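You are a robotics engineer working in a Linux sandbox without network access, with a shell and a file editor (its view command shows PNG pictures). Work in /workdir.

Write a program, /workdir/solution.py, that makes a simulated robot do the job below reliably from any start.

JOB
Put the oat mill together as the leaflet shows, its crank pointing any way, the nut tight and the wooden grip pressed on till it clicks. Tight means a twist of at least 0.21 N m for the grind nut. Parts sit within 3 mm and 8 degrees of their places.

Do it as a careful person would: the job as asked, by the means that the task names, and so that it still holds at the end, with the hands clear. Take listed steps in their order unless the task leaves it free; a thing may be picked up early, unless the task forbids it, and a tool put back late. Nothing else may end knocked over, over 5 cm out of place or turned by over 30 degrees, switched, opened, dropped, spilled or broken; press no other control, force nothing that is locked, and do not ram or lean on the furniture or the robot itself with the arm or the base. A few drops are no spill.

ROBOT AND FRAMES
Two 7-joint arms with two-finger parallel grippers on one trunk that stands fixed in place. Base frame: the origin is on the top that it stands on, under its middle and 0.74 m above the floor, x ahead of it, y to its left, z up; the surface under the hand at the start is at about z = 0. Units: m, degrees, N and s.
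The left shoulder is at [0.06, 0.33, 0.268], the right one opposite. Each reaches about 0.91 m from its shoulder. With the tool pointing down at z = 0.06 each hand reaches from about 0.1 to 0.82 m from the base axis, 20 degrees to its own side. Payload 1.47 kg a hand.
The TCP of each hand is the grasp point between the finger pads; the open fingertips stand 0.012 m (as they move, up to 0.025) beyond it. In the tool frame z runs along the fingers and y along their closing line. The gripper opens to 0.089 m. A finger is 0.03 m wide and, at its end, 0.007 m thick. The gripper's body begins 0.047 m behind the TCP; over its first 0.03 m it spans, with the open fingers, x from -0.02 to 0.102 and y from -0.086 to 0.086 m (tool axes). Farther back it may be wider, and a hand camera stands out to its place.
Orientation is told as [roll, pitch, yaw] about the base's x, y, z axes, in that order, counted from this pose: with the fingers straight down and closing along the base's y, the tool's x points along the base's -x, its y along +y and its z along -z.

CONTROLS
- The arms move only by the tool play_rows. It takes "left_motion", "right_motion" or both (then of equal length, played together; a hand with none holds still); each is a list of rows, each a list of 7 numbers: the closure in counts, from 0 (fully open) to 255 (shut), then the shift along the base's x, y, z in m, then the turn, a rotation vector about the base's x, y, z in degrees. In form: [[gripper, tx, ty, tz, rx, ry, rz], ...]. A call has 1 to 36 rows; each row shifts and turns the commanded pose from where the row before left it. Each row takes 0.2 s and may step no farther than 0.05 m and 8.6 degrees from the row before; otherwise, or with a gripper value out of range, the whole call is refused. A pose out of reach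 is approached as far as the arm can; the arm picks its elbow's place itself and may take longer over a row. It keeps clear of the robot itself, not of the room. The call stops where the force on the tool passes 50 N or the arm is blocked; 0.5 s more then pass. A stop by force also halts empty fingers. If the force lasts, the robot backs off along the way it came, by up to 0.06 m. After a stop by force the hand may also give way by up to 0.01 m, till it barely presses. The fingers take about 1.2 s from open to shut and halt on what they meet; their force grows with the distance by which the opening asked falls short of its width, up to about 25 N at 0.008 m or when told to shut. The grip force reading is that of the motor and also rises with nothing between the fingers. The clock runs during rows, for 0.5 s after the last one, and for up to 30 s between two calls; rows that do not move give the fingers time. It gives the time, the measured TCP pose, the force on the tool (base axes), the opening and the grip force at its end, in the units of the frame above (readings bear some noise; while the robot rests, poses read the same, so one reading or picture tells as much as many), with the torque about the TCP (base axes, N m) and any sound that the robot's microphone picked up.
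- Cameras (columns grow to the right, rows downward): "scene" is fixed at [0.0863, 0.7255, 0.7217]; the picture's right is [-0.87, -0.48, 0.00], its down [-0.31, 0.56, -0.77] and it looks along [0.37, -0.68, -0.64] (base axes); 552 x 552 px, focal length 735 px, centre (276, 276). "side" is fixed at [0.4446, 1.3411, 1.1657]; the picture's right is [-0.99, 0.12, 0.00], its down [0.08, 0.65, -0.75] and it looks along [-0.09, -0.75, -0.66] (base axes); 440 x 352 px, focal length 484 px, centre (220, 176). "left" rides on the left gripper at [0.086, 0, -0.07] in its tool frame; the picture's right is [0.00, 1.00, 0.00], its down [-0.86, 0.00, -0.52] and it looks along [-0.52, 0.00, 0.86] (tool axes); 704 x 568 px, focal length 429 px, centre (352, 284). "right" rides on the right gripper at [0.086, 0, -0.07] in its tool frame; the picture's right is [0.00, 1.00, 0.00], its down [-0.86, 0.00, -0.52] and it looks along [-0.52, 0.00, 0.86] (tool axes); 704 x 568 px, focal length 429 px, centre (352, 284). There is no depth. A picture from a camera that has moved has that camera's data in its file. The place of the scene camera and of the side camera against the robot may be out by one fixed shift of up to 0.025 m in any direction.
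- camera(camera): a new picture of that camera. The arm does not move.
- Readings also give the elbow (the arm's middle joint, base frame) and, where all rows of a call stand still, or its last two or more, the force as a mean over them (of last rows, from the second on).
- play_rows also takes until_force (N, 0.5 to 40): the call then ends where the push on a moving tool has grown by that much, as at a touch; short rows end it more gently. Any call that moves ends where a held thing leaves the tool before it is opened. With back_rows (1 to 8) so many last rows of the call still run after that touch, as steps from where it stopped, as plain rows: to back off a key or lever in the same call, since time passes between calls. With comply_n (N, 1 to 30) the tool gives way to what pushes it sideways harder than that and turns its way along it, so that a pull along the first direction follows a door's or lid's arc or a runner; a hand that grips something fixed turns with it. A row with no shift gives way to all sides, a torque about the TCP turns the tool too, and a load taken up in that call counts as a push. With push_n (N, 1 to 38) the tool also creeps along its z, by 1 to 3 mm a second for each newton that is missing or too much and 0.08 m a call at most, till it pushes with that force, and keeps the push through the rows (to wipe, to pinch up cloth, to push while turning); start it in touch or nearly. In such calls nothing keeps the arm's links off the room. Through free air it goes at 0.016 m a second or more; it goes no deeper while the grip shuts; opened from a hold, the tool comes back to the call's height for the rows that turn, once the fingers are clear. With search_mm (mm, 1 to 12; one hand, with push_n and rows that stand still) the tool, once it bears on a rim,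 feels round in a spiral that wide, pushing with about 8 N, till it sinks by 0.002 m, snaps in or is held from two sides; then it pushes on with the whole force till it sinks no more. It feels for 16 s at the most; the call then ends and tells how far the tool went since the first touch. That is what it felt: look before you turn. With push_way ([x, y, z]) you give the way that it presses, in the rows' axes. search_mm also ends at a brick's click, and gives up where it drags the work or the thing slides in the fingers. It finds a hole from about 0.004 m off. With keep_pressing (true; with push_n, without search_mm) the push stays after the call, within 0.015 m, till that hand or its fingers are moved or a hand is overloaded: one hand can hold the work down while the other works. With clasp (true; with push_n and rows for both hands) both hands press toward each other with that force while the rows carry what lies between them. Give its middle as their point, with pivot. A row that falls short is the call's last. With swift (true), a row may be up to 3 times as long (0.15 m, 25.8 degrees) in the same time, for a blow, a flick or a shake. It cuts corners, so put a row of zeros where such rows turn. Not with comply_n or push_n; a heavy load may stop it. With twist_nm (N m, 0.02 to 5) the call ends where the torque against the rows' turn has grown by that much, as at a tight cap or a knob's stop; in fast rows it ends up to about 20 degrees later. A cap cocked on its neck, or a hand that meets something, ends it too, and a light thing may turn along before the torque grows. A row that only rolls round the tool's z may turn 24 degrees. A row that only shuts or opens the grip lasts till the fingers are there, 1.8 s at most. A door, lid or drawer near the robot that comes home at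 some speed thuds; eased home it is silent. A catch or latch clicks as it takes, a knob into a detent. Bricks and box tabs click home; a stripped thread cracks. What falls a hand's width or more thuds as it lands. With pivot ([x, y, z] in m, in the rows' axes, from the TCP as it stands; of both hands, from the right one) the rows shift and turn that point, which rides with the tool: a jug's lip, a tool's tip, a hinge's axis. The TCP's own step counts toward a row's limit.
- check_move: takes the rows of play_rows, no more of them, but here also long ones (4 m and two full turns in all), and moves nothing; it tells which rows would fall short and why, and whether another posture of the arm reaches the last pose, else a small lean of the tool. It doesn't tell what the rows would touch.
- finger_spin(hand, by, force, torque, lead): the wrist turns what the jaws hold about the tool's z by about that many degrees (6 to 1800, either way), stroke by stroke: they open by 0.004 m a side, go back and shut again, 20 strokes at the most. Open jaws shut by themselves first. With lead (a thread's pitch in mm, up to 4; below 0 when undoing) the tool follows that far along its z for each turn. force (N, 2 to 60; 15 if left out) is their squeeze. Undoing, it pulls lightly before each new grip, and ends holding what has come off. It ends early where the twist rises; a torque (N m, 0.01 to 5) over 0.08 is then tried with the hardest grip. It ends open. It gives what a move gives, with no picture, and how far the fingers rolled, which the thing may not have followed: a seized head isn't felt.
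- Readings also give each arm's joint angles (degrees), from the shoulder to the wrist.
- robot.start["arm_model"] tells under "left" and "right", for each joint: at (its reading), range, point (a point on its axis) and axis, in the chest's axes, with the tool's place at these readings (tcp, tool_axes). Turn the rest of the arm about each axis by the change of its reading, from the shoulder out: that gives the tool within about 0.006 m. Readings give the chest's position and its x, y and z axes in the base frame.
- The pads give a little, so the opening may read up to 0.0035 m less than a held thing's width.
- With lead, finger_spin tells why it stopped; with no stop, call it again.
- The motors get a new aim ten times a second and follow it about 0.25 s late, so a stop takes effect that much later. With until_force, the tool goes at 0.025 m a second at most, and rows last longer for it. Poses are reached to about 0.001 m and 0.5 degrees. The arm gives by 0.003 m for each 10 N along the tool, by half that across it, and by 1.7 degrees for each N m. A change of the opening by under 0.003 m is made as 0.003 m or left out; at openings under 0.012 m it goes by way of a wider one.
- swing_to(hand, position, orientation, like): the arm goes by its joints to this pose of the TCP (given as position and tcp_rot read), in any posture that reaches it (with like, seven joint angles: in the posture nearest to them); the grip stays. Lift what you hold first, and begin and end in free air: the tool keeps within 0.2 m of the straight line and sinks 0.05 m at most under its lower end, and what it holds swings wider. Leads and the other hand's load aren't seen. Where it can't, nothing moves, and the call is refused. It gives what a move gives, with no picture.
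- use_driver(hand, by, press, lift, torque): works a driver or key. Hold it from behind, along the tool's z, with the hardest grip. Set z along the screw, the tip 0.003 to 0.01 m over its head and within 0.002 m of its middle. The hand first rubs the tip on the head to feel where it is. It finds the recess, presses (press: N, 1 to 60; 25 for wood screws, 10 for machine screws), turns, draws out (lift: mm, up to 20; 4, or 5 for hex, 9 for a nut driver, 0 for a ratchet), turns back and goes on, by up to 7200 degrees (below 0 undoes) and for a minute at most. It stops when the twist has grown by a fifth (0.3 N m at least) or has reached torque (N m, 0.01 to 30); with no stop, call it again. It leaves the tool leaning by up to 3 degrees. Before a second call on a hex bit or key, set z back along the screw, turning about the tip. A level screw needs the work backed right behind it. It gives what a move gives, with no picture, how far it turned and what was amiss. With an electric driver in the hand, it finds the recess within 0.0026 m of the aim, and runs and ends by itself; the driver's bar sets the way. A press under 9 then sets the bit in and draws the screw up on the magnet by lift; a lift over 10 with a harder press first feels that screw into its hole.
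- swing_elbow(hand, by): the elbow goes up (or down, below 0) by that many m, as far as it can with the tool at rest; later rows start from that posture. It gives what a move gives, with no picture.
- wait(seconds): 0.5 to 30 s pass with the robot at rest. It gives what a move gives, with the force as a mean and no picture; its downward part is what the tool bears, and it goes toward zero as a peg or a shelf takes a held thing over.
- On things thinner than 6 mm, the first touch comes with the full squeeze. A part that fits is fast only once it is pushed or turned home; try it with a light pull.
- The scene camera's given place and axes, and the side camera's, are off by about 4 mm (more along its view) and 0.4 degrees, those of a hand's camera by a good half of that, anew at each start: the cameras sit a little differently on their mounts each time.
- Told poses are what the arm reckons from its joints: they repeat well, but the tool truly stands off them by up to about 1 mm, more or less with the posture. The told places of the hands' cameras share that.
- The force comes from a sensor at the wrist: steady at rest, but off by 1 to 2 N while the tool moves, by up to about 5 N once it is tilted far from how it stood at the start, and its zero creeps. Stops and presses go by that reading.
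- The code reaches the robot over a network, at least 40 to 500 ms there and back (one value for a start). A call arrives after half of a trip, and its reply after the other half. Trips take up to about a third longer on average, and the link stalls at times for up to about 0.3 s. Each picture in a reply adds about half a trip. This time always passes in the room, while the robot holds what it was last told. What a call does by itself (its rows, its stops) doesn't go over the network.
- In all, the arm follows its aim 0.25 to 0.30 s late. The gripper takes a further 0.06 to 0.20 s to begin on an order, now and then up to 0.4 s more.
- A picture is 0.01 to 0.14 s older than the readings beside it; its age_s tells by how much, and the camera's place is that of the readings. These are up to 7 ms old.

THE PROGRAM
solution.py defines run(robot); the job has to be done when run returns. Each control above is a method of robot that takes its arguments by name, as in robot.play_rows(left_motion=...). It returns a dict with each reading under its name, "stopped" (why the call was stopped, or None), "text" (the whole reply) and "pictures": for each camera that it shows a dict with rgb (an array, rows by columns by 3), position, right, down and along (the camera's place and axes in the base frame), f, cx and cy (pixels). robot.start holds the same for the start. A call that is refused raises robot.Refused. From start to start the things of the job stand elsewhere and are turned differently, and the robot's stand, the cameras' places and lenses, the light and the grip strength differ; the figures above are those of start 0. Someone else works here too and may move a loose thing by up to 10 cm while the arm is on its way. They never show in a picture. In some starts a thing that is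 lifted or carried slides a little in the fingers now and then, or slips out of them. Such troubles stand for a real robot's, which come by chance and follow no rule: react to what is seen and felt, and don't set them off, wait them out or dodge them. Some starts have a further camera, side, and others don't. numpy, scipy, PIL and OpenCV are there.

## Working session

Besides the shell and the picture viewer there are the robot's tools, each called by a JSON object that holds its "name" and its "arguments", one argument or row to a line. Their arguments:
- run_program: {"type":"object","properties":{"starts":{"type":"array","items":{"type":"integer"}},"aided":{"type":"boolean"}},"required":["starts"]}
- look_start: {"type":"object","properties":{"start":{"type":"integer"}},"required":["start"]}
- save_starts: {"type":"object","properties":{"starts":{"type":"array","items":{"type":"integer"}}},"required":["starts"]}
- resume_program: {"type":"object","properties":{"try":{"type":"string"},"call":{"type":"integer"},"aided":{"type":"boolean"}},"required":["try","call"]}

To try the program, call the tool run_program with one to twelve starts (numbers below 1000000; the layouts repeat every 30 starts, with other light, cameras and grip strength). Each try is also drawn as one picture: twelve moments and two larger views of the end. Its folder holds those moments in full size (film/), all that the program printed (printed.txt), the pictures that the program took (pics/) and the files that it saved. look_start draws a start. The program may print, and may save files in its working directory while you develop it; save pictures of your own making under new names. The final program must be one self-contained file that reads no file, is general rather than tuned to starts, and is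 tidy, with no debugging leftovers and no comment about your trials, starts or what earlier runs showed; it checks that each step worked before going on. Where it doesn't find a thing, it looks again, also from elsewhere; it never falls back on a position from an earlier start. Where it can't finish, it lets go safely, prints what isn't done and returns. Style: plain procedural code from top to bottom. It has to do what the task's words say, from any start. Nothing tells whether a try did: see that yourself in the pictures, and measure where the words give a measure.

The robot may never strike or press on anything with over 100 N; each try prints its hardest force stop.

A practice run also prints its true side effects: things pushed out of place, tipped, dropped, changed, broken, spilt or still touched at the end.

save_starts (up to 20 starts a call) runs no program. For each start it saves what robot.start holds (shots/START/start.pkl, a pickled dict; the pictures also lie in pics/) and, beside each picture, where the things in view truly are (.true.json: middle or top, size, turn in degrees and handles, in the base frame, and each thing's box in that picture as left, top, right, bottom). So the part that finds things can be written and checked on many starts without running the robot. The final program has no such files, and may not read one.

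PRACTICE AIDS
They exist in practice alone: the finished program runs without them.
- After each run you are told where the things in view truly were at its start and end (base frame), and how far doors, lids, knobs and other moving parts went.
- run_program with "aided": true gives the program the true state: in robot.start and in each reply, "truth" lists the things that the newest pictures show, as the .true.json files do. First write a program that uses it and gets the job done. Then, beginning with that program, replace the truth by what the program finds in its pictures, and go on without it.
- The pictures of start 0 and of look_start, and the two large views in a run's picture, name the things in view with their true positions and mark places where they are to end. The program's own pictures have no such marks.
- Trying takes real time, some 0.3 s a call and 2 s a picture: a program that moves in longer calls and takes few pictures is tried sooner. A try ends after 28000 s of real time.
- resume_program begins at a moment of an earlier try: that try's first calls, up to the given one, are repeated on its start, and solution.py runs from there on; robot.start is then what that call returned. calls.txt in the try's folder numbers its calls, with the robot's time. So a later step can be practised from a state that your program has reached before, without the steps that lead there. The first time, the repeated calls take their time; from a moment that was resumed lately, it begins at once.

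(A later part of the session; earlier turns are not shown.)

```bash
cd /workdir && sed -n 1010,1520p release.py
```

```text
    if angle_between(up, EZ) < within:
        R = upright_to(up).T @ pose[1]
        score, flat = fit_loose(world, name, pictures, (middle_of(name, pose) - R[:, 2] * PARTS[name]["height"] / 2, R),
                                stiffness((0.003, 0.003, 0.0001), (0.02, 0.02, 4)), (0.0018,), True)
        results.append((score + bonus, flat))
    elif abs(settled(world, name, pose)[0][2] - pose[0][2]) < 0.006:
        score, pose = fit_loose(world, name, pictures, pose, stiffness((0.003, 0.003, 0.0003), 3), (0.0025,), True)
        results.append((score + 0.08, pose))
    return best_of(*[(score * (1 if could_rest(world, name, pose) else 0.6), pose) for score, pose in results])


def promise_of(world, name, pictures, middles, on_its_side):
    """A quick measure of how likely it is that the part's middle is at each of these points."""
    part = PARTS[name]
    size = max(part["radius"], part["height"] / 2 * on_its_side)
    flesh = (flesh_of(name) - EZ * part["height"] / 2) * (0.3 if on_its_side else 1)
    promise = colour_support(world, pictures, name, middles[:, None] + flesh)
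    promise *= enclosed(world, pictures, middles, size * 1.3 + 0.004)
    if part["radius"] > 0.02 and not on_its_side:
        some = promise > 0.1
        upright = np.tile(np.eye(3), (some.sum(), 1, 1))
        rim = shape(ring(part["radius"], part["height"] / 2, (0, 1), (0, 1), count=24))
        promise[some] += edge_support(world, pictures, rim, middles[some], upright, 0.003)[0] * 3 * promise[some]
    return promise


def search(world, name, pictures, spots, any_way=False):
    """The merit and pose of the best match for a part over these spots."""
    part = PARTS[name]
    holders = world["holders"] * (name != "crank" and (any_way or name != "sleeve"))
    known = holders + part_solids(world, name, *world["mill"] * any_way)
    claim(world, pictures, world["clutter"] + [rims_of(solid) for solid in known])
    barred = world["off table"] + world["false leads"].get(name, [])
    taken = [dict(solid, gap=0.0) for solid in world["room"]] + holders + part_solids(world, name) + barred
    ground = spots + EZ * ground_height(world, spots)[:, None]
    free = clearance((ground + EZ * min(part["height"] / 2, part["radius"]))[:, None], 0, taken) > 0.002
    spots, ground = spots[free], ground[free]
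    promise = promise_of(world, name, pictures, ground + EZ * part["height"] / 2, False)
    if any_way:
        promise = np.maximum(promise, promise_of(world, name, pictures, ground + EZ * part["radius"] * 0.9, True))
    ways = ways_to_lie(world, name, any_way)
    affordable = int(np.clip(60000 // len(ways) // (1 + 5 * (name == "crank")), 80, 24 / part["radius"]))
    spots = spots[np.argsort(-promise)[:min(np.sum(promise > 0.03), affordable)]]
    if not len(spots):
        return 0.0, None
    rotations = np.tile(ways, (len(spots), 1, 1))
    positions = at_rest(world, name, np.repeat(spots, len(ways), 0), rotations)
    if name == "crank" and not any_way:
        positions, rotations = np.vstack([positions, positions + 0.01 * EZ]), np.vstack([rotations, rotations])
    rough = merit(world, name, pictures, positions, rotations, 0.002)
    results = []
    while len(results) < 7 and rough.max() > 0.15:
        k = np.argmax(rough)
        results.append(polish(world, name, pictures, (positions[k], rotations[k])))
        alike = (rotations[:, :, 2] @ rotations[k, :, 2] > 0.9) | (len(results) > 2)
        rough[alike & (np.linalg.norm(positions - positions[k], axis=1) < 0.011)] = 0
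    claim(world, pictures, [])
    results = [(score, pose) for score, pose in results if clearance(middle_of(name, pose)[None, None], 0, barred)[0] > 0]
    return best_of((0.0, None), *results)


def on_shaft(world, name):
    position = world["poses"][name][0]
    return name != "stand" and np.linalg.norm((position - seat_of(world, name)[0])[:2]) < 0.012 and position[2] > 0.012


def seat_of(world, name, yaw=0.0):
    """A part's pose in the mill."""
    below = world["poses"]["stand"][0] if name != "grip" else compose(world["poses"]["crank"], (CRANK_PIN, np.eye(3)))[0]
    return below * (1, 1, 0) + EZ * PARTS[name]["seat"], turn(EZ, yaw)


def search_shaft(world, name, pictures):
    """The merit and pose of the best match for a part that sits on the mill, at its seat or caught above it."""
    seat = seat_of(world, name)[0]
    heights = np.arange(0, SHAFT_TIP + 0.001 - seat[2], 0.001)
    yaws = np.arange(0, 360 / PARTS[name]["sides"], 4) if PARTS[name]["sides"] else [0]
    positions = np.repeat(seat + heights[:, None] * EZ, len(yaws), 0)
    rotations = np.tile([turn(EZ, yaw) for yaw in yaws], (len(heights), 1, 1))
    rough, results = merit(world, name, pictures, positions, rotations, 0.001), []
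    for k, spread, bonus in ((np.argmax(rough[:len(yaws)]), 0.0002, 0.1), (np.argmax(rough), 0.002, 0.0)):
        body = {"form": PARTS[name]["form"], "pose": (positions[k], rotations[k]), "pictures": pictures,
                "firm": stiffness((0.0006, 0.0006, spread), (0.05, 0.05, 3))}
        fit(world, [body], [0.002, 0.0015, 0.001])
        results.append((merit_of(world, name, pictures, body["pose"]), body["pose"], bonus))
    return max(results, key=lambda result: result[0] + result[2])[:2]


def find_flat(world, name, form, inner, pictures, spots, yaws):
    """Finds a board or the leaflet, which stand on the table; inner are points of its colour."""
    colour = colour_support(world, pictures, name, spots[:, None] + inner)
    best = np.argsort(-colour)[:1200]
    rotations = np.tile([turn(EZ, yaw) for yaw in yaws], (len(best), 1, 1))
    positions = np.repeat(spots[best], len(yaws), 0)
    support, views = edge_support(world, pictures, form, positions, rotations, 0.005)
    support *= np.repeat(colour[best], len(yaws)) * np.clip(views, 0, 1)
    k = np.argmax(support)
    body = {"form": form, "pose": (positions[k], rotations[k]), "pictures": pictures,
            "firm": stiffness((0.01, 0.01, 0.0001), (0.02, 0.02, 3))}
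    fit(world, [body], [0.008, 0.008, 0.005])
    return body if support[k] > 0.15 else None


def find_cloth(world, pictures, spots):
    """Low drums that cover the cloth."""
    teal = colour_support(world, pictures, "cloth", (spots + 0.015 * EZ)[:, None]) > 0.55
    high = colour_support(world, pictures, "cloth", (spots + 0.05 * EZ)[:, None]) > 0.55
    return [tube(spot, np.eye(3), 0.012, 0.1 if tall else 0.04) for spot, tall in zip(spots[teal], high[teal])]


def fixed_solids():
    """The table and the robot's own stand."""
    return [block((0.3, 0, -0.5), np.eye(3), (3, 3, 1)), tube((0, 0, 0.05), np.eye(3), 0.08, 0.13),
            tube((-0.085, 0, 0.45), upright_to(np.array([-0.24, 0, 1.0])), 0.03, 0.75),
            block((-0.15, 0, 0.85), np.eye(3), (0.2, 0.2, 0.2))] + \
        [tube((0.06, y, 0), np.eye(3), 0.063, 0.31, gap=0.021) for y in (-0.33, 0.33)]


def clutter_of(leaflet):
    """Points on the leaflet and on the robot's feet, whose pictures and bolts look like parts."""
    sheet = np.array([y * EY + up * LEAFLET_SLOPE for y in np.linspace(-0.21, 0.21, 15) for up in np.linspace(0, 0.33, 12)])
    feet = [np.vstack([rims_of(tube((0.06, y, z), np.eye(3), radius, 0.01)) for z in heights])
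            for y in (-0.33, 0.33) for radius, heights in ((0.063, [0.005]), (0.045, np.arange(0, 0.3, 0.03)))]
    return [sheet @ leaflet[1].T + leaflet[0], *feet]


def part_solids(world, *but):
    return [solid for name, pose in world["poses"].items() if name not in but
            for solid in placed(PARTS[name]["solids"], pose)]


def solids_of(world, *but):
    """Everything that is to be kept clear of, except the parts named."""
    return world["room"] + world["holders"] + part_solids(world, *but)


def read_room(world, pictures):
    """Finds the boards, the leaflet and the cloth; gives the boards as fitted bodies, or None if something is missing."""
    every = pictures["left"] + pictures["right"]
    world["grey"] = {hand: table_grey(pictures[hand]) for hand in HANDS}
    boards = [find_flat(world, "board", BOARD, grid((0, 0), 0.1, 0.1, 0.05) + 0.01 * EZ, pictures[hand],
                        grid((0.35, -0.28 * SIDE[hand]), 0.16, 0.24, 0.007), range(-18, 19, 3)) for hand in HANDS]
    if None in boards:
        return None
    fit(world, boards, [0.006, 0.006, 0.004, 0.003, 0.002, 0.002], calibrate=True)
    world["boards"] = [board["pose"] for board in boards]
    middle = np.mean([position for position, _ in world["boards"]], 0)
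    paper = np.array([y * EY + up * LEAFLET_SLOPE for y in np.linspace(-0.2, 0.2, 21) for up in (0.006, 0.03)])
    leaflet = find_flat(world, "leaflet", LEAFLET, paper, every, grid(middle + 0.16 * EX, 0.05, 0.15, 0.005), (-3, 0, 3))
    if leaflet is None:
        return None
    sheet = block(LEAFLET_SLOPE * 0.164 + np.cross(EY, LEAFLET_SLOPE) * 0.1, upright_to(LEAFLET_SLOPE), (0.2, 0.43, 0.34))
    wall_x, wall_y = leaflet["pose"][0][0] + 0.19, world["boards"][1][0][1] - 0.33
    world["room"] = fixed_solids() + placed([sheet], leaflet["pose"], 0.002) + [
        block((wall_x + 0.5, 0, 0.5), np.eye(3), (1, 3, 2)), block((0.3, wall_y - 0.5, 0.5), np.eye(3), (3, 1, 2)),
        block((wall_x + 0.25, 0, 1.2), np.eye(3), (1, 3, 1))]
    world["room"] += [block(position + 0.005 * EZ, R, BOARD_SIZE) for position, R in world["boards"]]
    world["clutter"] = clutter_of(leaflet["pose"])
    world["off table"] = [block((0.3, middle[1] + 1.02, 0), np.eye(3), (3, 1, 1)), block((-0.55, 0, 0), np.eye(3), (1, 3, 1))]
    world["holders"] = placed(HOLDERS, world["boards"][1])
    world["cloth"] = find_cloth(world, every, grid(middle, 0.3, 0.6, 0.018))
    return boards


# ---------------------------------------------------------------- looking round

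OPEN_HAND, SHUT_HAND = hand_spheres(FULL_OPENING), hand_spheres(0)
SURVEY_VIEWS = ((0.33, -0.14, -90), (0.44, -0.28, 180), (0.33, -0.40, 90))
PARKING_VIEW = (0.3, -0.42, 90)


def go(robot, world, hand, routes, costs, balls, solids):
    """Swings to the beginning of the best route; gives its index, or None if there is none."""
    for _ in range(4):
        planned = plan(world, hand, routes, costs, balls, solids)
        if planned is None:
            return None
        if swing(robot, world, hand, planned[2]):
            return planned[1]
        check_hold(world)
    return None


def go_to_view(robot, world, hand, x, y, yaw, solids, height=0.42):
    """Puts the hand's camera over this place, looking down; y and yaw count as for the right hand."""
    set_opening(robot, world, hand, FULL_OPENING)
    rotations = [tool_rotation(SIDE[hand] * (yaw + off), 18) for off in (0, -10, 10, -25, 25)]
    routes = [[(np.array([x, SIDE[hand] * y, height]) - R @ CAMERA_ON_TOOL, R)] for R in rotations]
    return go(robot, world, hand, routes, np.array([0, 0, 0, 0.5, 0.5]), OPEN_HAND, solids) is not None


def park(robot, world, hand):
    """Takes an empty hand up and to its own side."""
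    for view, height in ((PARKING_VIEW, 0.6), (SURVEY_VIEWS[2], 0.42)):
        if hand not in world["parked"] and go_to_view(robot, world, hand, *view, solids_of(world), height):
            world["parked"].add(hand)


def survey(robot, world, hand, solids, aside=0.0):
    """Pictures of this hand's half of the table from three sides."""
    pictures = []
    for x, y, yaw in SURVEY_VIEWS:
        if go_to_view(robot, world, hand, x - abs(aside), y + aside, yaw, solids):
            pictures.append(take_picture(robot, world, hand))
    return pictures


def table_spots(world):
    middle = np.mean([position for position, _ in world["boards"]], 0)
    return grid((0.31, middle[1]), 0.35, 0.6, 0.004)


def look_round(robot, world):
    """Finds the room, the stand and the parts, and works out from them how the cameras sit on the hands."""
    unknown_room = fixed_solids() + [
        block((0.3, 0, 0.09), np.eye(3), (2, 2, 0.18)), block((0.75, 0, 0.1), np.eye(3), (0.35, 2, 0.36)),
        block((0.3, -1.0, 0.5), np.eye(3), (3, 1, 2)), block((1.15, 0, 0.5), np.eye(3), (1, 3, 2)),
        block((0.9, 0, 1.2), np.eye(3), (1, 3, 1))]
    pictures = {hand: [] for hand in HANDS}
    for aside in (0.0, 0.05):
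        for hand in HANDS:
            pictures[hand] += survey(robot, world, hand, unknown_room, aside)
        bodies = all(pictures.values()) and read_room(world, pictures)
        if bodies:
            break
    else:
        raise Trouble("the parts boards are not found")
    every = pictures["left"] + pictures["right"]
    for name in ("stand", "pan", "hopper", "runner", "bed", "crank", "sleeve", "nut", "collar", "grip"):
        score, pose = search(world, name, every, table_spots(world))
        if score > FAINT:
            world["poses"][name] = pose
        if score > 0.7 and is_level(pose):
            bodies.append({"form": PARTS[name]["form"], "pose": pose, "pictures": every,
                           "firm": stiffness((0.005, 0.005, 0.0001), (0.02, 0.02, 4))})
    fit(world, bodies, (0.002, 0.0015, 0.001), calibrate=True)
    bodies += [own_fingers(pictures[hand]) for hand in HANDS]
    fit(world, bodies, (0.004, 0.003, 0.003, 0.002, 0.0015, 0.001), calibrate=True)
    if "stand" not in world["poses"]:
        find_again(robot, world, "stand")


def in_tool_frame(picture):
    return dict(picture, told=compose(invert(picture["tool"]), picture["told"]), tool=(np.zeros(3), np.eye(3)))


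def own_fingers(pictures):
    """One hand's open fingers as a body to be fitted in that hand's pictures."""
    pictures = [dict(in_tool_frame(picture), fingers=0 * picture["fingers"]) for picture in pictures]
    return {"form": OPEN_FINGERS, "pose": (np.zeros(3), np.eye(3)), "pictures": pictures, "firm": stiffness(0.0002, 0.05)}


def stack_solids(world):
    """What has been put on the stand so far."""
    return [solid for name in world["mill"][1:] for solid in placed(PARTS[name]["solids"], world["poses"][name])]


def look_at_mill(world, pictures):
    """Brings the mill's place up to date; tells how far it has moved, or None if it isn't seen."""
    form = shape(FOOT, PAN_RIM, SHAFT) if "pan" in world["mill"] else PARTS["stand"]["form"]
    position, R = world["poses"]["stand"]
    spots = grid(position, 0.111, 0.111, 0.003)
    support, views = edge_support(world, pictures, form, spots, np.tile(R, (len(spots), 1, 1)), 0.002)
    support *= np.minimum(views / min(len(pictures), 2) / 0.5, 1)
    results = []
    for start, bonus in ((position, 0.1), (spots[np.argmax(support)], 0.0)):
        body = {"form": form, "pose": (start, R), "pictures": pictures, "firm": stiffness((0.005, 0.005, 0.0003), 0.02)}
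        fit(world, [body], [0.003, 0.002, 0.0015, 0.001])
        score, views = edge_support(world, pictures, form, body["pose"][0][None], R[None], 0.0006)
        results.append((score[0] * min(views[0] / 0.3, 1) + bonus, (body["pose"][0] - position) * (1, 1, 0)))
    score, moved = best_of(*results)
    if score < 0.3:
        return None
    for name in world["mill"]:
        world["poses"][name] = shifted(world["poses"][name], moved)
    return np.linalg.norm(moved)


def search_any_way(world, name, pictures, spots):
    """Looks for a part lying as usual, then on the shaft, then tumbled."""
    best = search(world, name, pictures, spots)
    if name != "stand" and "stand" in world["poses"]:
        score, pose = search_shaft(world, name, pictures)
        best = best_of(best, (score * (score > 0.5), pose))
    if best[0] < 0.62:
        score, pose = search(world, name, pictures, spots, any_way=True)
        best = best_of(best, (score - 0.06, pose))
    return best


def find_again(robot, world, name):
    """Surveys the table anew for a part that is not where it was."""
    if name in world["poses"]:
        world["last seen"][name] = world["poses"].pop(name)[0]
    last = world["last seen"].get(name, EY if name in ("pan", "bed", "runner") else -EY)
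    first = "left" if last[1] > 0 else "right"
    best = (0.0, None)
    for aside, enough in ((0.0, 0.6), (0.07, FAINT)):
        for hand in (first, other_hand(first)):
            park(robot, world, other_hand(hand))
            pictures = survey(robot, world, hand, solids_of(world) + [block((0.3, 0, 0), np.eye(3), (2, 2, 0.2))], aside)
            if name != "stand":
                look_at_mill(world, pictures)
            best = best_of(best, search_any_way(world, name, pictures, table_spots(world)))
            if best[0] > 0.68:
                break
        if best[0] > enough:
            world["poses"][name] = best[1]
            if on_shaft(world, name) and not (inspect(robot, world, name) and world["score"] > 0.5):
                give_up_lead(world, name)
            return
    world["false leads"].pop(name, None)
    raise Trouble("the %s is not found" % PARTS[name]["title"])


def look_at(world, name, pictures):
    """Brings a loose part's pose up to date from close pictures; tells how well it fits."""
    known = world["poses"][name]
    for picture in pictures:
        picture["hidden by"] = []
    if on_shaft(world, name):
        look_at_mill(world, pictures)
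        score, pose = search_shaft(world, name, pictures)
    else:
        score, pose = polish(world, name, pictures, known)
        if score < 0.7 or name == "grip":
            near = search(world, name, pictures, grid(middle_of(name, known), 0.012, 0.012, 0.003))
            score, pose = best_of((score, pose), near)
    if score < (FAINT if on_shaft(world, name) else 0.55):
        wide = search_any_way(world, name, pictures, grid(middle_of(name, known), 0.13, 0.13, 0.004))
        far = wide[1] is not None and np.linalg.norm(middle_of(name, wide[1]) - middle_of(name, known)) > 0.025
        if wide[0] > max(score + 0.1 * far, 0.5 * far):
            score, pose = wide
    if score > FAINT:
        world["poses"][name] = pose
    return score


# ---------------------------------------------------------------- picking up and setting down

def width_of(name):
    return 2 * PARTS[name]["held"][0]


def gape_for(name):
    return width_of(name) + 0.018


def holds_of(name):
    """Ways to hold a part: the tool's pose in the part's frame, the lean from the part's axis, and a cost."""
    _, low, high = PARTS[name]["held"]
    tip, line_of_touch = fingertip(width_of(name)), np.linspace(low, high, 25) - (low + high) / 2
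    holds = []
    for lean in (*range(-180, -30, 10), *range(-30, 40, 5), *range(40, 180, 10)):
        R = tool_rotation(0, lean)
        for x in (-0.012, -0.009, -0.005, 0, 0.005, 0.009, 0.012):
            for depth in (-0.001, 0.001, 0.0028, 0.0045, 0.007, 0.01, 0.014):
                touch = np.array([x, 0, tip - depth]) + line_of_touch[:, None] * R[2]
                bite = np.mean((np.abs(touch[:, 0]) < 0.0118) & (touch[:, 2] < tip - 0.0025)) * (high - low)
                if bite > 0.002:
                    cost = 0.008 / bite + abs(x) * 40 + abs(depth - 0.01) * 25
                    holds.append(((EZ * (low + high) / 2 - R @ (x, 0, tip - depth), R), lean, cost))
    return holds


def room_for(tools, balls, solids):
    if not len(tools):
        return np.zeros(0)
    return hand_clearance(np.array([p for p, _ in tools]), np.array([R for _, R in tools]), balls, solids)


def fitting_costs(world, name, holds):
    """What it costs to put the part into the mill with each hold; infinite where that won't do."""
    stack = [solid for below in world["mill"] for solid in placed(PARTS[below]["solids"][:3 if below != "crank" else 1],
                                                                  world["poses"][below])]
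    seat = seat_of(world, name)
    room = room_for([compose(seat, hold) for hold, _, _ in holds], hand_spheres(width_of(name) + 0.008),
                    stack if name != "grip" else placed(PARTS["crank"]["solids"], world["poses"]["crank"]))
    leans = np.array([lean for _, lean, _ in holds])
    least, most = {"nut": (0, 0), "grip": (-10, 10), "sleeve": (-20, 30), "collar": (-35, 50)}.get(name, (-35, 40))
    fine = (room > 0.0015) & (leans >= least) & (leans <= most)
    if name == "nut":
        fine &= np.array([abs(hold[0][0]) < 0.001 for hold, _, _ in holds])
    return np.where(fine, np.maximum(leans / 40, -leans / 20) + np.maximum(0.005 - room, 0) * 300, np.inf)


def setting_tilts(name, holds, upside_down):
    """For each hold, the best tilt at which the part can be let go on the table, and what that costs."""
    costs, tilts = np.full(len(holds), np.inf), np.zeros(len(holds))
    limit = {"collar": 42, "bed": 30, "runner": 30, "nut": 24, "hopper": 24, "sleeve": 6}.get(name, 18)
    choices = [(tilt, 5.5 + (2 * tilt / limit) ** 2) for tilt in range(-limit, limit + 1, 6)]
    choices += [(s * tilt, 10 + ((tilt - 90) / 15) ** 2) for s in (-1, 1) for tilt in (75, 90, 100, 110)] * upside_down
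    for tilt, cost in choices:
        R = turn(EY, tilt)
        pose = (-EZ * (hull_of(name) @ R[2]).min(), R)
        room = room_for([compose(pose, hold) for hold, _, _ in holds], hand_spheres(width_of(name)), fixed_solids()[:1])
        leans = np.array([wrap(lean + tilt) for _, lean, _ in holds])
        total = cost + ((leans - 8) / 45) ** 4 + np.where((room > 0.0012) & (leans > -45) & (leans < 62), 0, np.inf)
        tilts[total < costs], costs = tilt, np.minimum(costs, total)
    return tilts, costs


def way_up(R):
    """The direction nearest to the vertical in which open fingers come away from what is between them."""
    return unit(EZ - R[:, 1] * R[2, 1])


def turned_over(name, pose):
    return compose(pose, (EZ * PARTS[name]["height"], turn(EY, 180)))


def holds_at(world, name, pose):
    """The holds of a part in this pose that the hand can take from above and that lead on."""
    holds = holds_of(name)
    fitting = fitting_costs(world, name, holds)
    setting = setting_tilts(name, holds, bool(pose[1][2, 2] < -0.35))[1]
    if name == "nut" and not is_level(pose):
        fitting[:] = np.inf
    useful = [(hold, fit_cost, set_cost) for hold, fit_cost, set_cost in zip(holds, fitting, setting)
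              if min(fit_cost, set_cost) < np.inf]
    options = []
    for spin in {"sleeve": range(0, 360, 90), "crank": (0, 180)}.get(name, range(0, 360, 15)):
        frame = compose(pose, (np.zeros(3), turn(EZ, spin)))
        for (hold, lean, cost), fit_cost, set_cost in useful:
            tool = compose(frame, hold)
            if tool[1][2, 2] < -0.45 and abs(tool[1][2, 1]) < 0.45:
                cost += min(fit_cost, set_cost) + abs(tool[1][2, 1]) * 2 + max(tool[1][2, 2] + 0.85, 0) * 3
                options.append({"tool": tool, "cost": cost, "direct": fit_cost <= set_cost, "pose": pose,
                                "kind": (spin, lean, pose is world["poses"][name])})
    return options


def grasps_for(world, name):
    """Tool poses that take the part where it lies, with their costs, and whether each can put it straight into the mill."""
    pose, others = world["poses"][name], solids_of(world, name)
    poses = [pose] + [turned_over(name, pose)] * (name in REVERSIBLE)
    options = [option for way in poses if len(poses) == 1 or way[1][2, 2] > -0.5 for option in holds_at(world, name, way)]
    shut = room_for([option["tool"] for option in options], hand_spheres(width_of(name)), others)
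    options, shut = [option for option, room in zip(options, shut) if room > 0.0012], shut[shut > 0.0012]
    tools = [option["tool"] for option in options]
    floors = [solid for solid in others if is_floor(solid)]
    around = [solid for solid in solids_of(world) if not is_floor(solid)]
    best = {}
    for margin, handicap in ((0.018, 0.0), (0.009, 2.0)):
        gaping = hand_spheres(width_of(name) + margin)
        room = np.min([room_for([shifted(tool, way_up(tool[1]) * up) for tool in tools], gaping, around)
                       for up in (0, 0.012, 0.025, 0.045, 0.07)], 0)
        low = np.minimum(shut, room_for(tools, gaping, floors))
        crowding = np.maximum(0.006 - room, 0) * 400 + np.maximum(0.0025 - low, 0) * 250 + handicap
        crowding += np.maximum(0.005 - room_for(tools, gaping, world["cloth"]), 0) * 120
        for option, extra in zip(options, np.where((room > 0.001) & (low > 0.0012), crowding, np.inf)):
            if option["cost"] + extra < best.get(option["kind"], {"cost": np.inf})["cost"]:
                best[option["kind"]] = dict(option, cost=option["cost"] + extra, gape=width_of(name) + margin)
        if len(best) > 20:
            break
    least = min((option["cost"] for option in best.values()), default=0)
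    return [dict(option, least=least) for option in best.values()]


def lift_for(world, name):
    """How far a part is raised straight up before the arm swings."""
    return SHAFT_TIP + 0.015 - world["poses"][name][0][2] if on_shaft(world, name) else 0.085


def go_over(robot, world, name):
    """Brings the better hand over the part; gives that hand and the grasp that it has in view, or None."""
    grasps = grasps_for(world, name)
    if not grasps:
        return None
    lift = max(lift_for(world, name), 0.06)
    routes = [[over(grasp, up) for up in (lift, lift / 2, 0)] for grasp in grasps]
    costs = np.array([grasp["cost"] + sum(3.0 for _, tool in world["misses"] if are_alike(tool, grasp["tool"]))
                      for grasp in grasps])
    solids = solids_of(world)
    near, far = hands_for(world, name)
    choice = None
    for hand, opening, handicap in ((near, FULL_OPENING, 0.0), (near, gape_for(name), 0.5), (far, FULL_OPENING, 2.0)):
        handicap += sum(1.0 for missed_by, _ in world["misses"] if missed_by == hand)
        if choice is None or choice[0] > costs.min() + handicap + 2.5:
            park(robot, world, other_hand(hand))
            planned = plan(world, hand, routes, costs + handicap, hand_spheres(opening), solids)
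            if planned and (choice is None or planned[0] < choice[0]):
                choice = (*planned, hand, opening)
    if choice is None:
        return None
    _, index, path, hand, opening = choice
    park(robot, world, other_hand(hand))
    set_opening(robot, world, hand, opening)
    path = joint_path(world, hand, path[-1], hand_spheres(opening), solids)
    if not path or not swing(robot, world, hand, path):
        world["misses"].append((hand, grasps[index]["tool"]))
        raise Trouble("the arm does not get over the %s" % PARTS[name]["title"])
    return hand, grasps[index]


def are_alike(tool, other):
    change = difference(tool, other)
    return np.linalg.norm(change[:3]) < 0.02 and np.linalg.norm(change[3:]) < 0.3


def same_grasp(world, name, grasp):
    """The grasp that is most like a planned one, now that the part is known better; None if there is none."""
    grasps = grasps_for(world, name)
    alike = [other for other in grasps if are_alike(other["tool"], grasp["tool"]) and other["cost"] < grasp["cost"] + 2.5]
    if not alike or grasps[0]["least"] < grasp["least"] - 3:
        return None
    return min(alike, key=lambda other: other["cost"] + np.linalg.norm(difference(other["tool"], grasp["tool"])[3:]) * 5)


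def over(grasp, up):
    return shifted(grasp["tool"], way_up(grasp["tool"][1]) * up)
```

```bash
cd /workdir && sed -n 1520,1850p release.py
```

```text
    return shifted(grasp["tool"], way_up(grasp["tool"][1]) * up)


def is_level(pose):
    return pose[1][2, 2] > 0.9999


def hands_for(world, name):
    """Both hands, the one on a part's side first."""
    return HANDS if world["poses"][name][0][1] > 0 else HANDS[::-1]


def inspect(robot, world, name):
    """Close pictures of a part from both of its ends; none if it isn't there."""
    views = list(itertools.product(range(-80, 81, 20), (0, 15, 30), (0.085, 0.13, 0.19)))
    costs = np.array([abs(off) / 40 + lean / 20 + distance * 40 for off, lean, distance in views])
    pictures, looked = [], False
    for hand in hands_for(world, name):
        park(robot, world, other_hand(hand))
        facing = heading(world["poses"][name][1][:, 2])
        for end in (0, 180):
            middle, solids = middle_of(name, world["poses"][name]), solids_of(world)
            rotations = [tool_rotation(facing + end + off, lean) for off, lean, _ in views]
            tools = [(middle - R[:, 2] * view[2], R) for R, view in zip(rotations, views)]
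            free = np.flatnonzero(room_for(tools, OPEN_HAND, solids) > 0.012)
            if len(free) and go(robot, world, hand, [[tools[k]] for k in free], costs[free], OPEN_HAND, solids) is not None:
                set_opening(robot, world, hand, FULL_OPENING)
                pictures, looked = still_true(world, name, pictures, take_picture(robot, world, hand)), True
        if looked:
            break
    return pictures


def still_true(world, name, pictures, new):
    """Looks at a part in a new picture and those of the earlier ones in which it lies at the same place."""
    if pictures:
        known = world["poses"][name]
        score = look_at(world, name, pictures + [new])
        if min(merit_of(world, name, [picture], world["poses"][name]) for picture in pictures + [new]) > max(0.5 * score, 0.25):
            world["score"] = score
            return pictures + [new]
        world["poses"][name] = known
    world["score"] = look_at(world, name, [new])
    return [new] if world["score"] > FAINT else []


def give_up_lead(world, name):
    """Notes that a part is not where it was thought to be."""
    pose = world["poses"].pop(name)
    world["last seen"][name] = pose[0]
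    world["false leads"].setdefault(name, []).append(tube(middle_of(name, pose), np.eye(3), 0.008, 0.03))
    raise Trouble("the %s is not where it seemed to be" % PARTS[name]["title"])


def pushing_poses(top):
    """Poses of shut fingers that stand right behind the origin, to push a thing of this height along x; with costs."""
    balls, poses = SHUT_HAND, []
    for yaw, roll, pitch, high in itertools.product((0, 90, 180, 270), (-36, -20, 0, 20, 36), (-35, -15, 0, 20, 40),
                                                    (0.002, 0.012)):
        R = turn(EX, roll) @ turn(EY, -pitch) @ tool_rotation(yaw)
        centres = balls[:, :3] @ R.T
        lift = high - (centres[:, 2] - balls[:, 3]).min()
        pushing = centres[centres[:, 2] + lift < top - 0.001]
        if len(pushing) and R[2, 2] < -0.6:
            front = pushing[pushing[:, 0] > pushing[:, 0].max() - 0.002]
            right, left = front[:, 1].min() - 0.0035, front[:, 1].max() + 0.0035
            for aside, handicap in (((left + right) / 2, 0), (left, 1.5), (right, 1.5), (left + 0.0035, 4), (right - 0.0035, 4)):
                cost = handicap + (abs(roll) + abs(pitch)) / 40 + high * 100 + 0.01 / (left - right)
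                poses.append(((np.array([-front[:, 0].max() - 0.0035, -aside, lift]), R), cost))
    return poses


def pushes_for(world, name):
    """Routes of shut fingers that push a part to where it has more room, and their costs."""
    pose, balls = world["poses"][name], SHUT_HAND
    hull, others = hull_of(name) @ pose[1].T + pose[0], solids_of(world, name)
    ground = ground_height(world, hull.mean(0)[None])[0]
    centre = hull.mean(0) * (1, 1, 0) + EZ * ground
    blocking = props_for(world, name, ground)
    now = clearance(hull[None], 0, blocking)[0]
    funnel = np.vstack([ring(r, z, (0, 1), (0, 1), count=16)[:, :3] for r, z in ((0.022, 0.005), (0.04, 0.01), (0.07, 0.04))])
    fingers, routes, costs = pushing_poses(hull[:, 2].max() - ground), [], []
    for R in (turn(EZ, angle) for angle in range(0, 360, 15) if fingers):
        way = R[:, 0]
        starts = [compose((centre + way * (((hull - centre) @ way).min() - 0.006), R), tool) for tool, _ in fingers]
        room = np.min([room_for([shifted(start, EZ * up) for start in starts], balls, solids_of(world))
                       for up in (0, 0.02, 0.06)], 0)
        for length in (0.025, 0.05, 0.08, 0.11):
            fine, end = np.flatnonzero(room > 0.0005), centre + way * length
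            room[fine] = np.min([room[fine]] + [room_for([shifted(starts[k], way * (length + more)) for k in fine], balls, others)
                                                for more in (-0.01, 0.006)], 0)
            sweep = clearance(hull + np.linspace(0, length, 12)[:, None, None] * way, 0, blocking).min()
            crowding = np.mean(clearance((end + funnel)[:, None], 0, blocking + world["cloth"]) < 0.004)
            cost = crowding * 30 + length * 8 + max(min(now, 0.002) - sweep - 0.001, 0) * 700
            cost += np.linalg.norm(np.maximum(np.abs(end[:2] - (0.35, 0)) - (0.1, 0.36), 0)) * 30 + max(0.12 - end[0], 0) * 150
            for k in np.flatnonzero(room > 0.0005):
                routes.append([shifted(starts[k], EZ * 0.06), starts[k], shifted(starts[k], way * (length + 0.006))])
                costs.append(cost + fingers[k][1] + max(0.002 - room[k], 0) * 500)
    return routes, np.array(costs)


def push_clear(robot, world, name):
    """Pushes a part that the fingers can't get round to where it has more room."""
    routes, costs = pushes_for(world, name)
    world["misses"] = []
    for hand in hands_for(world, name) * (len(routes) > 0 and not on_shaft(world, name)):
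        park(robot, world, other_hand(hand))
        set_opening(robot, world, hand, 0)
        index = go(robot, world, hand, routes, costs, SHUT_HAND, solids_of(world))
        if index is not None:
            _, start, end = routes[index]
            if not move(robot, world, hand, start, 0.005, until_force=6):
                move(robot, world, hand, end, 0.004, until_force=8)
            pushed = (tool_pose(world, hand)[0] - start[0]) * (1, 1, 0)
            world["poses"][name] = shifted(world["poses"][name], pushed - 0.006 * unit(pushed))
            rise(robot, world, hand, 0.1)
            if not inspect(robot, world, name):
                find_again(robot, world, name)
            break
    else:
        world["last seen"][name] = world["poses"].pop(name)[0]
    raise Trouble("the fingers can't get round the %s" % PARTS[name]["title"])


def descend(robot, world, name, hand, grasp, pictures):
    """Brings open fingers down round a part, looking on the way; gives the grasp that they are at, or None."""
    world["closure"][hand] = closure_for(grasp["gape"])
    stop = move(robot, world, hand, over(grasp, 0.04), 0.012)
    pictures = still_true(world, name, pictures, take_picture(robot, world, hand))
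    if stop or len(pictures) < 2:
        return None
    if not on_shaft(world, name):
        world["poses"][name] = polish(world, name, pictures, world["poses"][name], 0.001)[1]
    grasp = same_grasp(world, name, grasp)
    if grasp is None or not can_follow(robot, world, hand, over(grasp, 0.03), grasp["tool"]):
        return None
    world["closure"][hand], world["poses"][name] = closure_for(grasp["gape"]), grasp["pose"]
    stop = move(robot, world, hand, over(grasp, 0.03), 0.012) or \
        move(robot, world, hand, over(grasp, 0.003), 0.004, until_force=6) or move(robot, world, hand, grasp["tool"])
    last = take_picture(robot, world, hand)
    score, pose = polish(world, name, [last], grasp["pose"])
    moved = np.linalg.norm(middle_of(name, pose) - middle_of(name, grasp["pose"]))
    return grasp if not stop and score > 0.45 * world["score"] and moved < 0.005 else None


def reach_round(robot, world, name):
    """Brings the better hand's fingers round a part; gives the hand and the grasp, or None to begin again."""
    pictures, arrived = [], None
    if (on_shaft(world, name) or is_level(world["poses"][name])) and len(world["misses"]) < 7:
        arrived = go_over(robot, world, name)
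    if arrived is None:
        pictures = inspect(robot, world, name)
        if not pictures:
            give_up_lead(world, name)
        arrived = go_over(robot, world, name) if len(world["misses"]) < 7 else None
    if arrived is None:
        return push_clear(robot, world, name)
    hand, planned = arrived
    pictures = still_true(world, name, pictures, take_picture(robot, world, hand))
    if not pictures:
        give_up_lead(world, name)
    if is_level(world["poses"][name]):
        pictures = pictures[-1:]
    grasp = same_grasp(world, name, planned)
    if grasp and can_follow(robot, world, hand, over(grasp, 0.04), grasp["tool"]):
        grasp = descend(robot, world, name, hand, grasp, pictures)
        if grasp:
            return hand, grasp
        rise(robot, world, hand, 0.06)
    world["misses"].append((hand, planned["tool"]))
    return None


def rise(robot, world, hand, height):
    """Takes the hand up; an empty one that is held up backs off along its fingers first."""
    tool = world["aim"][hand]
    way = (EZ if world["held"] else way_up(tool[1])) * height
    if move(robot, world, hand, shifted(tool, way), 0.012) and not world["held"]:
        back = -0.03 * tool[1][:, 2]
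        move(robot, world, hand, shifted(world["aim"][hand], back), 0.008, until_force=10)
        move(robot, world, hand, shifted(tool, way + back), 0.012)


def is_holding(world):
    held = world["held"]
    return abs(opening_of(world, held["hand"]) - width_of(held["name"]) + 0.001) < 0.0045


def check_hold(world):
    if world["held"] and not is_holding(world):
        raise Trouble("the %s is not in the fingers" % PARTS[world["held"]["name"]]["title"])


def pick_up(robot, world, name, hand):
    """Shuts the fingers that stand round a part, and lifts it."""
    lift = lift_for(world, name)
    set_fingers(robot, world, hand, 0)
    position, R = compose(invert(tool_pose(world, hand)), world["poses"][name])
    axis = unit(R[:, 2] * (1, 0, 1))
    middle = middle_of(name, (position, R)) * (1, 0, 1)
    R = turn(np.cross(R[:, 2], axis) + 1e-9, angle_between(R[:, 2], axis)) @ R
    world["held"] = {"name": name, "hand": hand, "pose": (middle - axis * PARTS[name]["height"] / 2, R),
                     "sure": is_level(world["poses"][name])}
    check_hold(world)
    move(robot, world, hand, shifted(world["aim"][hand], EZ * 0.02), 0.005)
    rise(robot, world, hand, lift - 0.02)
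    check_hold(world)
    world["false leads"].pop(name, None)
    world["misses"] = []


def look_in_hand(world, pictures):
    """Measures how the held part sits in the fingers."""
    held = world["held"]
    name, (position, R) = held["name"], held["pose"]
    form, pictures = PARTS[name]["form"], [dict(in_tool_frame(picture), **{"hidden by": []}) for picture in pictures]
    pivot = position + R[:, 2] * np.mean(PARTS[name]["held"][1:])
    about = np.stack([np.cross(EY, R[:, 2]), EY, R[:, 2]], 1)
    results, aside = [], np.arange(-0.003, 0.0031, 0.00075) - position[1]
    for across, handicap in (((0,), 0.0), (np.arange(-0.01, 0.0101, 0.0015), 0.15 if held["sure"] else 0.05)):
        slides = np.array([(x, y, z, pitch) for x in across for y in aside for z in np.arange(-0.016, 0.0081, 0.001)
                           for pitch in range(-42, 43, 6)])
        turns = from_rotvec(np.radians(slides[:, 3:]) * EY)
        positions = pivot + turns @ (position - pivot) + slides[:, :3] @ about.T
        support = edge_support(world, pictures[-1:], form, positions, turns @ R, 0.0006)[0]
        k = np.argmax(support - np.linalg.norm(slides * (12, 12, 8, 0.003), axis=1))
        spreads = (0.0006 if handicap else 0.00015, 0.0006, 0.001), (0.1, 2 if slides[k, 3] else 0.3, 2)
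        body = {"form": form, "pose": (positions[k], turns[k] @ R), "pictures": pictures, "firm": stiffness(*spreads, about)}
        fit(world, [body], [0.0015, 0.0015])
        aside = [body["pose"][0][1] - position[1]]
        if PARTS[name]["sides"] == 4 and name != "sleeve":
            body["pose"] = best_spin(world, name, pictures, body["pose"])
        fit(world, [body], [0.0012, 0.0008, 0.0008])
        score = edge_support(world, pictures, form, body["pose"][0][None], body["pose"][1][None], 0.0003)[0][0]
        results.append((score - handicap, body["pose"]))
        if score > 0.75 and held["sure"]:
            break
    score, held["pose"] = best_of(*results)
    return score


def tool_for(world, pose):
    """The tool's pose that puts the held part there."""
    return compose(pose, invert(world["held"]["pose"]))


def held_pose(world):
    return compose(tool_pose(world, world["held"]["hand"]), world["held"]["pose"])


def loaded_hand(world):
    """Spheres that cover the hand and what it holds."""
    held = world["held"]
    points = hull_of(held["name"]) @ held["pose"][1].T + held["pose"][0]
    return np.vstack([hand_spheres(width_of(held["name"])), np.column_stack([points, np.full(len(points), 0.004)])])


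def present_hold(world):
    """The held part's hold in the terms of holds_of, and the turn of the part about its axis in it."""
    position, R = invert(world["held"]["pose"])
    spin = turn(EZ, heading(R[:, 1]) - 90)
    position, R = spin.T @ position, spin.T @ R
    return ((position, R), math.degrees(math.atan2(R[2, 0], -R[0, 0])), 0.0), spin


def free_spots(world, name):
    """Level places with room round them, and what each costs."""
    hand = world["held"]["hand"]
    spots = grid((0.33, -0.2 * SIDE[hand]), 0.12, 0.22, 0.02)
    reach = np.linalg.norm(hull_of(name)[:, :2], axis=1).max()
    tall = [solid for solid in solids_of(world, name) + world["cloth"] if not is_floor(solid)]
    room = clearance((spots + 0.018 * EZ)[:, None], reach, tall)
    edge = np.min([np.abs(outside_board(spots, board)) for board in world["boards"]], 0) - reach
    from_shoulder = np.linalg.norm((spots - world["model"][hand]["point"][0])[:, :2], axis=1)
    costs = np.maximum(0.07 - room, 0) * 30 + np.maximum(0.03 - edge, 0) * 40 + np.abs(from_shoulder - 0.34) * 4
    costs[(room < 0.012) | (edge < 0.004)] = np.inf
    chosen = []
    while len(chosen) < 7 and costs.min() < np.inf:
        k = np.argmin(costs)
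        chosen.append((spots[k], costs[k]))
        costs[np.linalg.norm(spots - spots[k], axis=1) < 0.05] = np.inf
    return chosen


def lower(robot, world, hand, depth, step, force):
    """Goes straight down till it is that deep or meets something; tells whether it did meet something."""
    count = max(1, math.ceil(depth / step))
    stop = play(robot, world, hand, [[world["closure"][hand], 0, 0, -float(depth) / count, 0, 0, 0]] * count, until_force=force)
    check_hold(world)
    return bool(stop)


def let_go(robot, world, height, margin=0.014):
    """Opens the fingers and takes the hand straight up."""
    held = world["held"]
    world["poses"][held["name"]] = held_pose(world)
    set_fingers(robot, world, held["hand"], width_of(held["name"]) + margin)
    world["held"] = None
    rise(robot, world, held["hand"], height)


def set_down(robot, world):
    """Stands the held part on a free place, as upright as the hold allows."""
    name, hand = world["held"]["name"], world["held"]["hand"]
    look_in_hand(world, [take_picture(robot, world, hand)])
    hold, spin = present_hold(world)
    tilts, cost = setting_tilts(name, [hold], bool(abs(hold[1]) > 70))
    tilt = tilts[0] if cost[0] < np.inf else np.clip(hold[1], -20, 35) - hold[1]
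    routes, costs, solids = [], [], solids_of(world, name)
    for spot, spot_cost in free_spots(world, name):
        rotations = np.array([turn(EZ, yaw) @ turn(EY, tilt) @ spin.T for yaw in range(0, 360, 30)])
        tools = [tool_for(world, pose) for pose in zip(at_rest(world, name, np.tile(spot, (12, 1)), rotations), rotations)]
        room = np.min([room_for([shifted(tool, EZ * up) for tool in tools], hand_spheres(gape_for(name)), solids)
                       for up in (0.002, 0.03, 0.06)], 0)
        routes += [[shifted(tool, EZ * up) for up in (0.07, 0.035, 0)] for tool, free in zip(tools, room) if free > 0]
        costs += [spot_cost] * int(np.sum(room > 0))
    index = go(robot, world, hand, routes, np.array(costs), loaded_hand(world), solids) if routes else None
    if index is None:
        raise Trouble("there is no place for the %s" % PARTS[name]["title"])
    check_hold(world)
    move(robot, world, hand, shifted(routes[index][-1], EZ * 0.025), 0.015)
    lower(robot, world, hand, 0.02, 0.004, 5) or lower(robot, world, hand, 0.009, 0.001, 3)
    let_go(robot, world, 0.07, 0.018)
    position, R = world["poses"][name]
    rested = upright_to(R[:, 2]).T @ R if R[2, 2] > 0.8 else R
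    world["poses"][name] = at_rest(world, name, middle_of(name, (position, R))[None], rested[None])[0], rested
    look_at(world, name, [take_picture(robot, world, hand)])


# ---------------------------------------------------------------- putting the parts on
```

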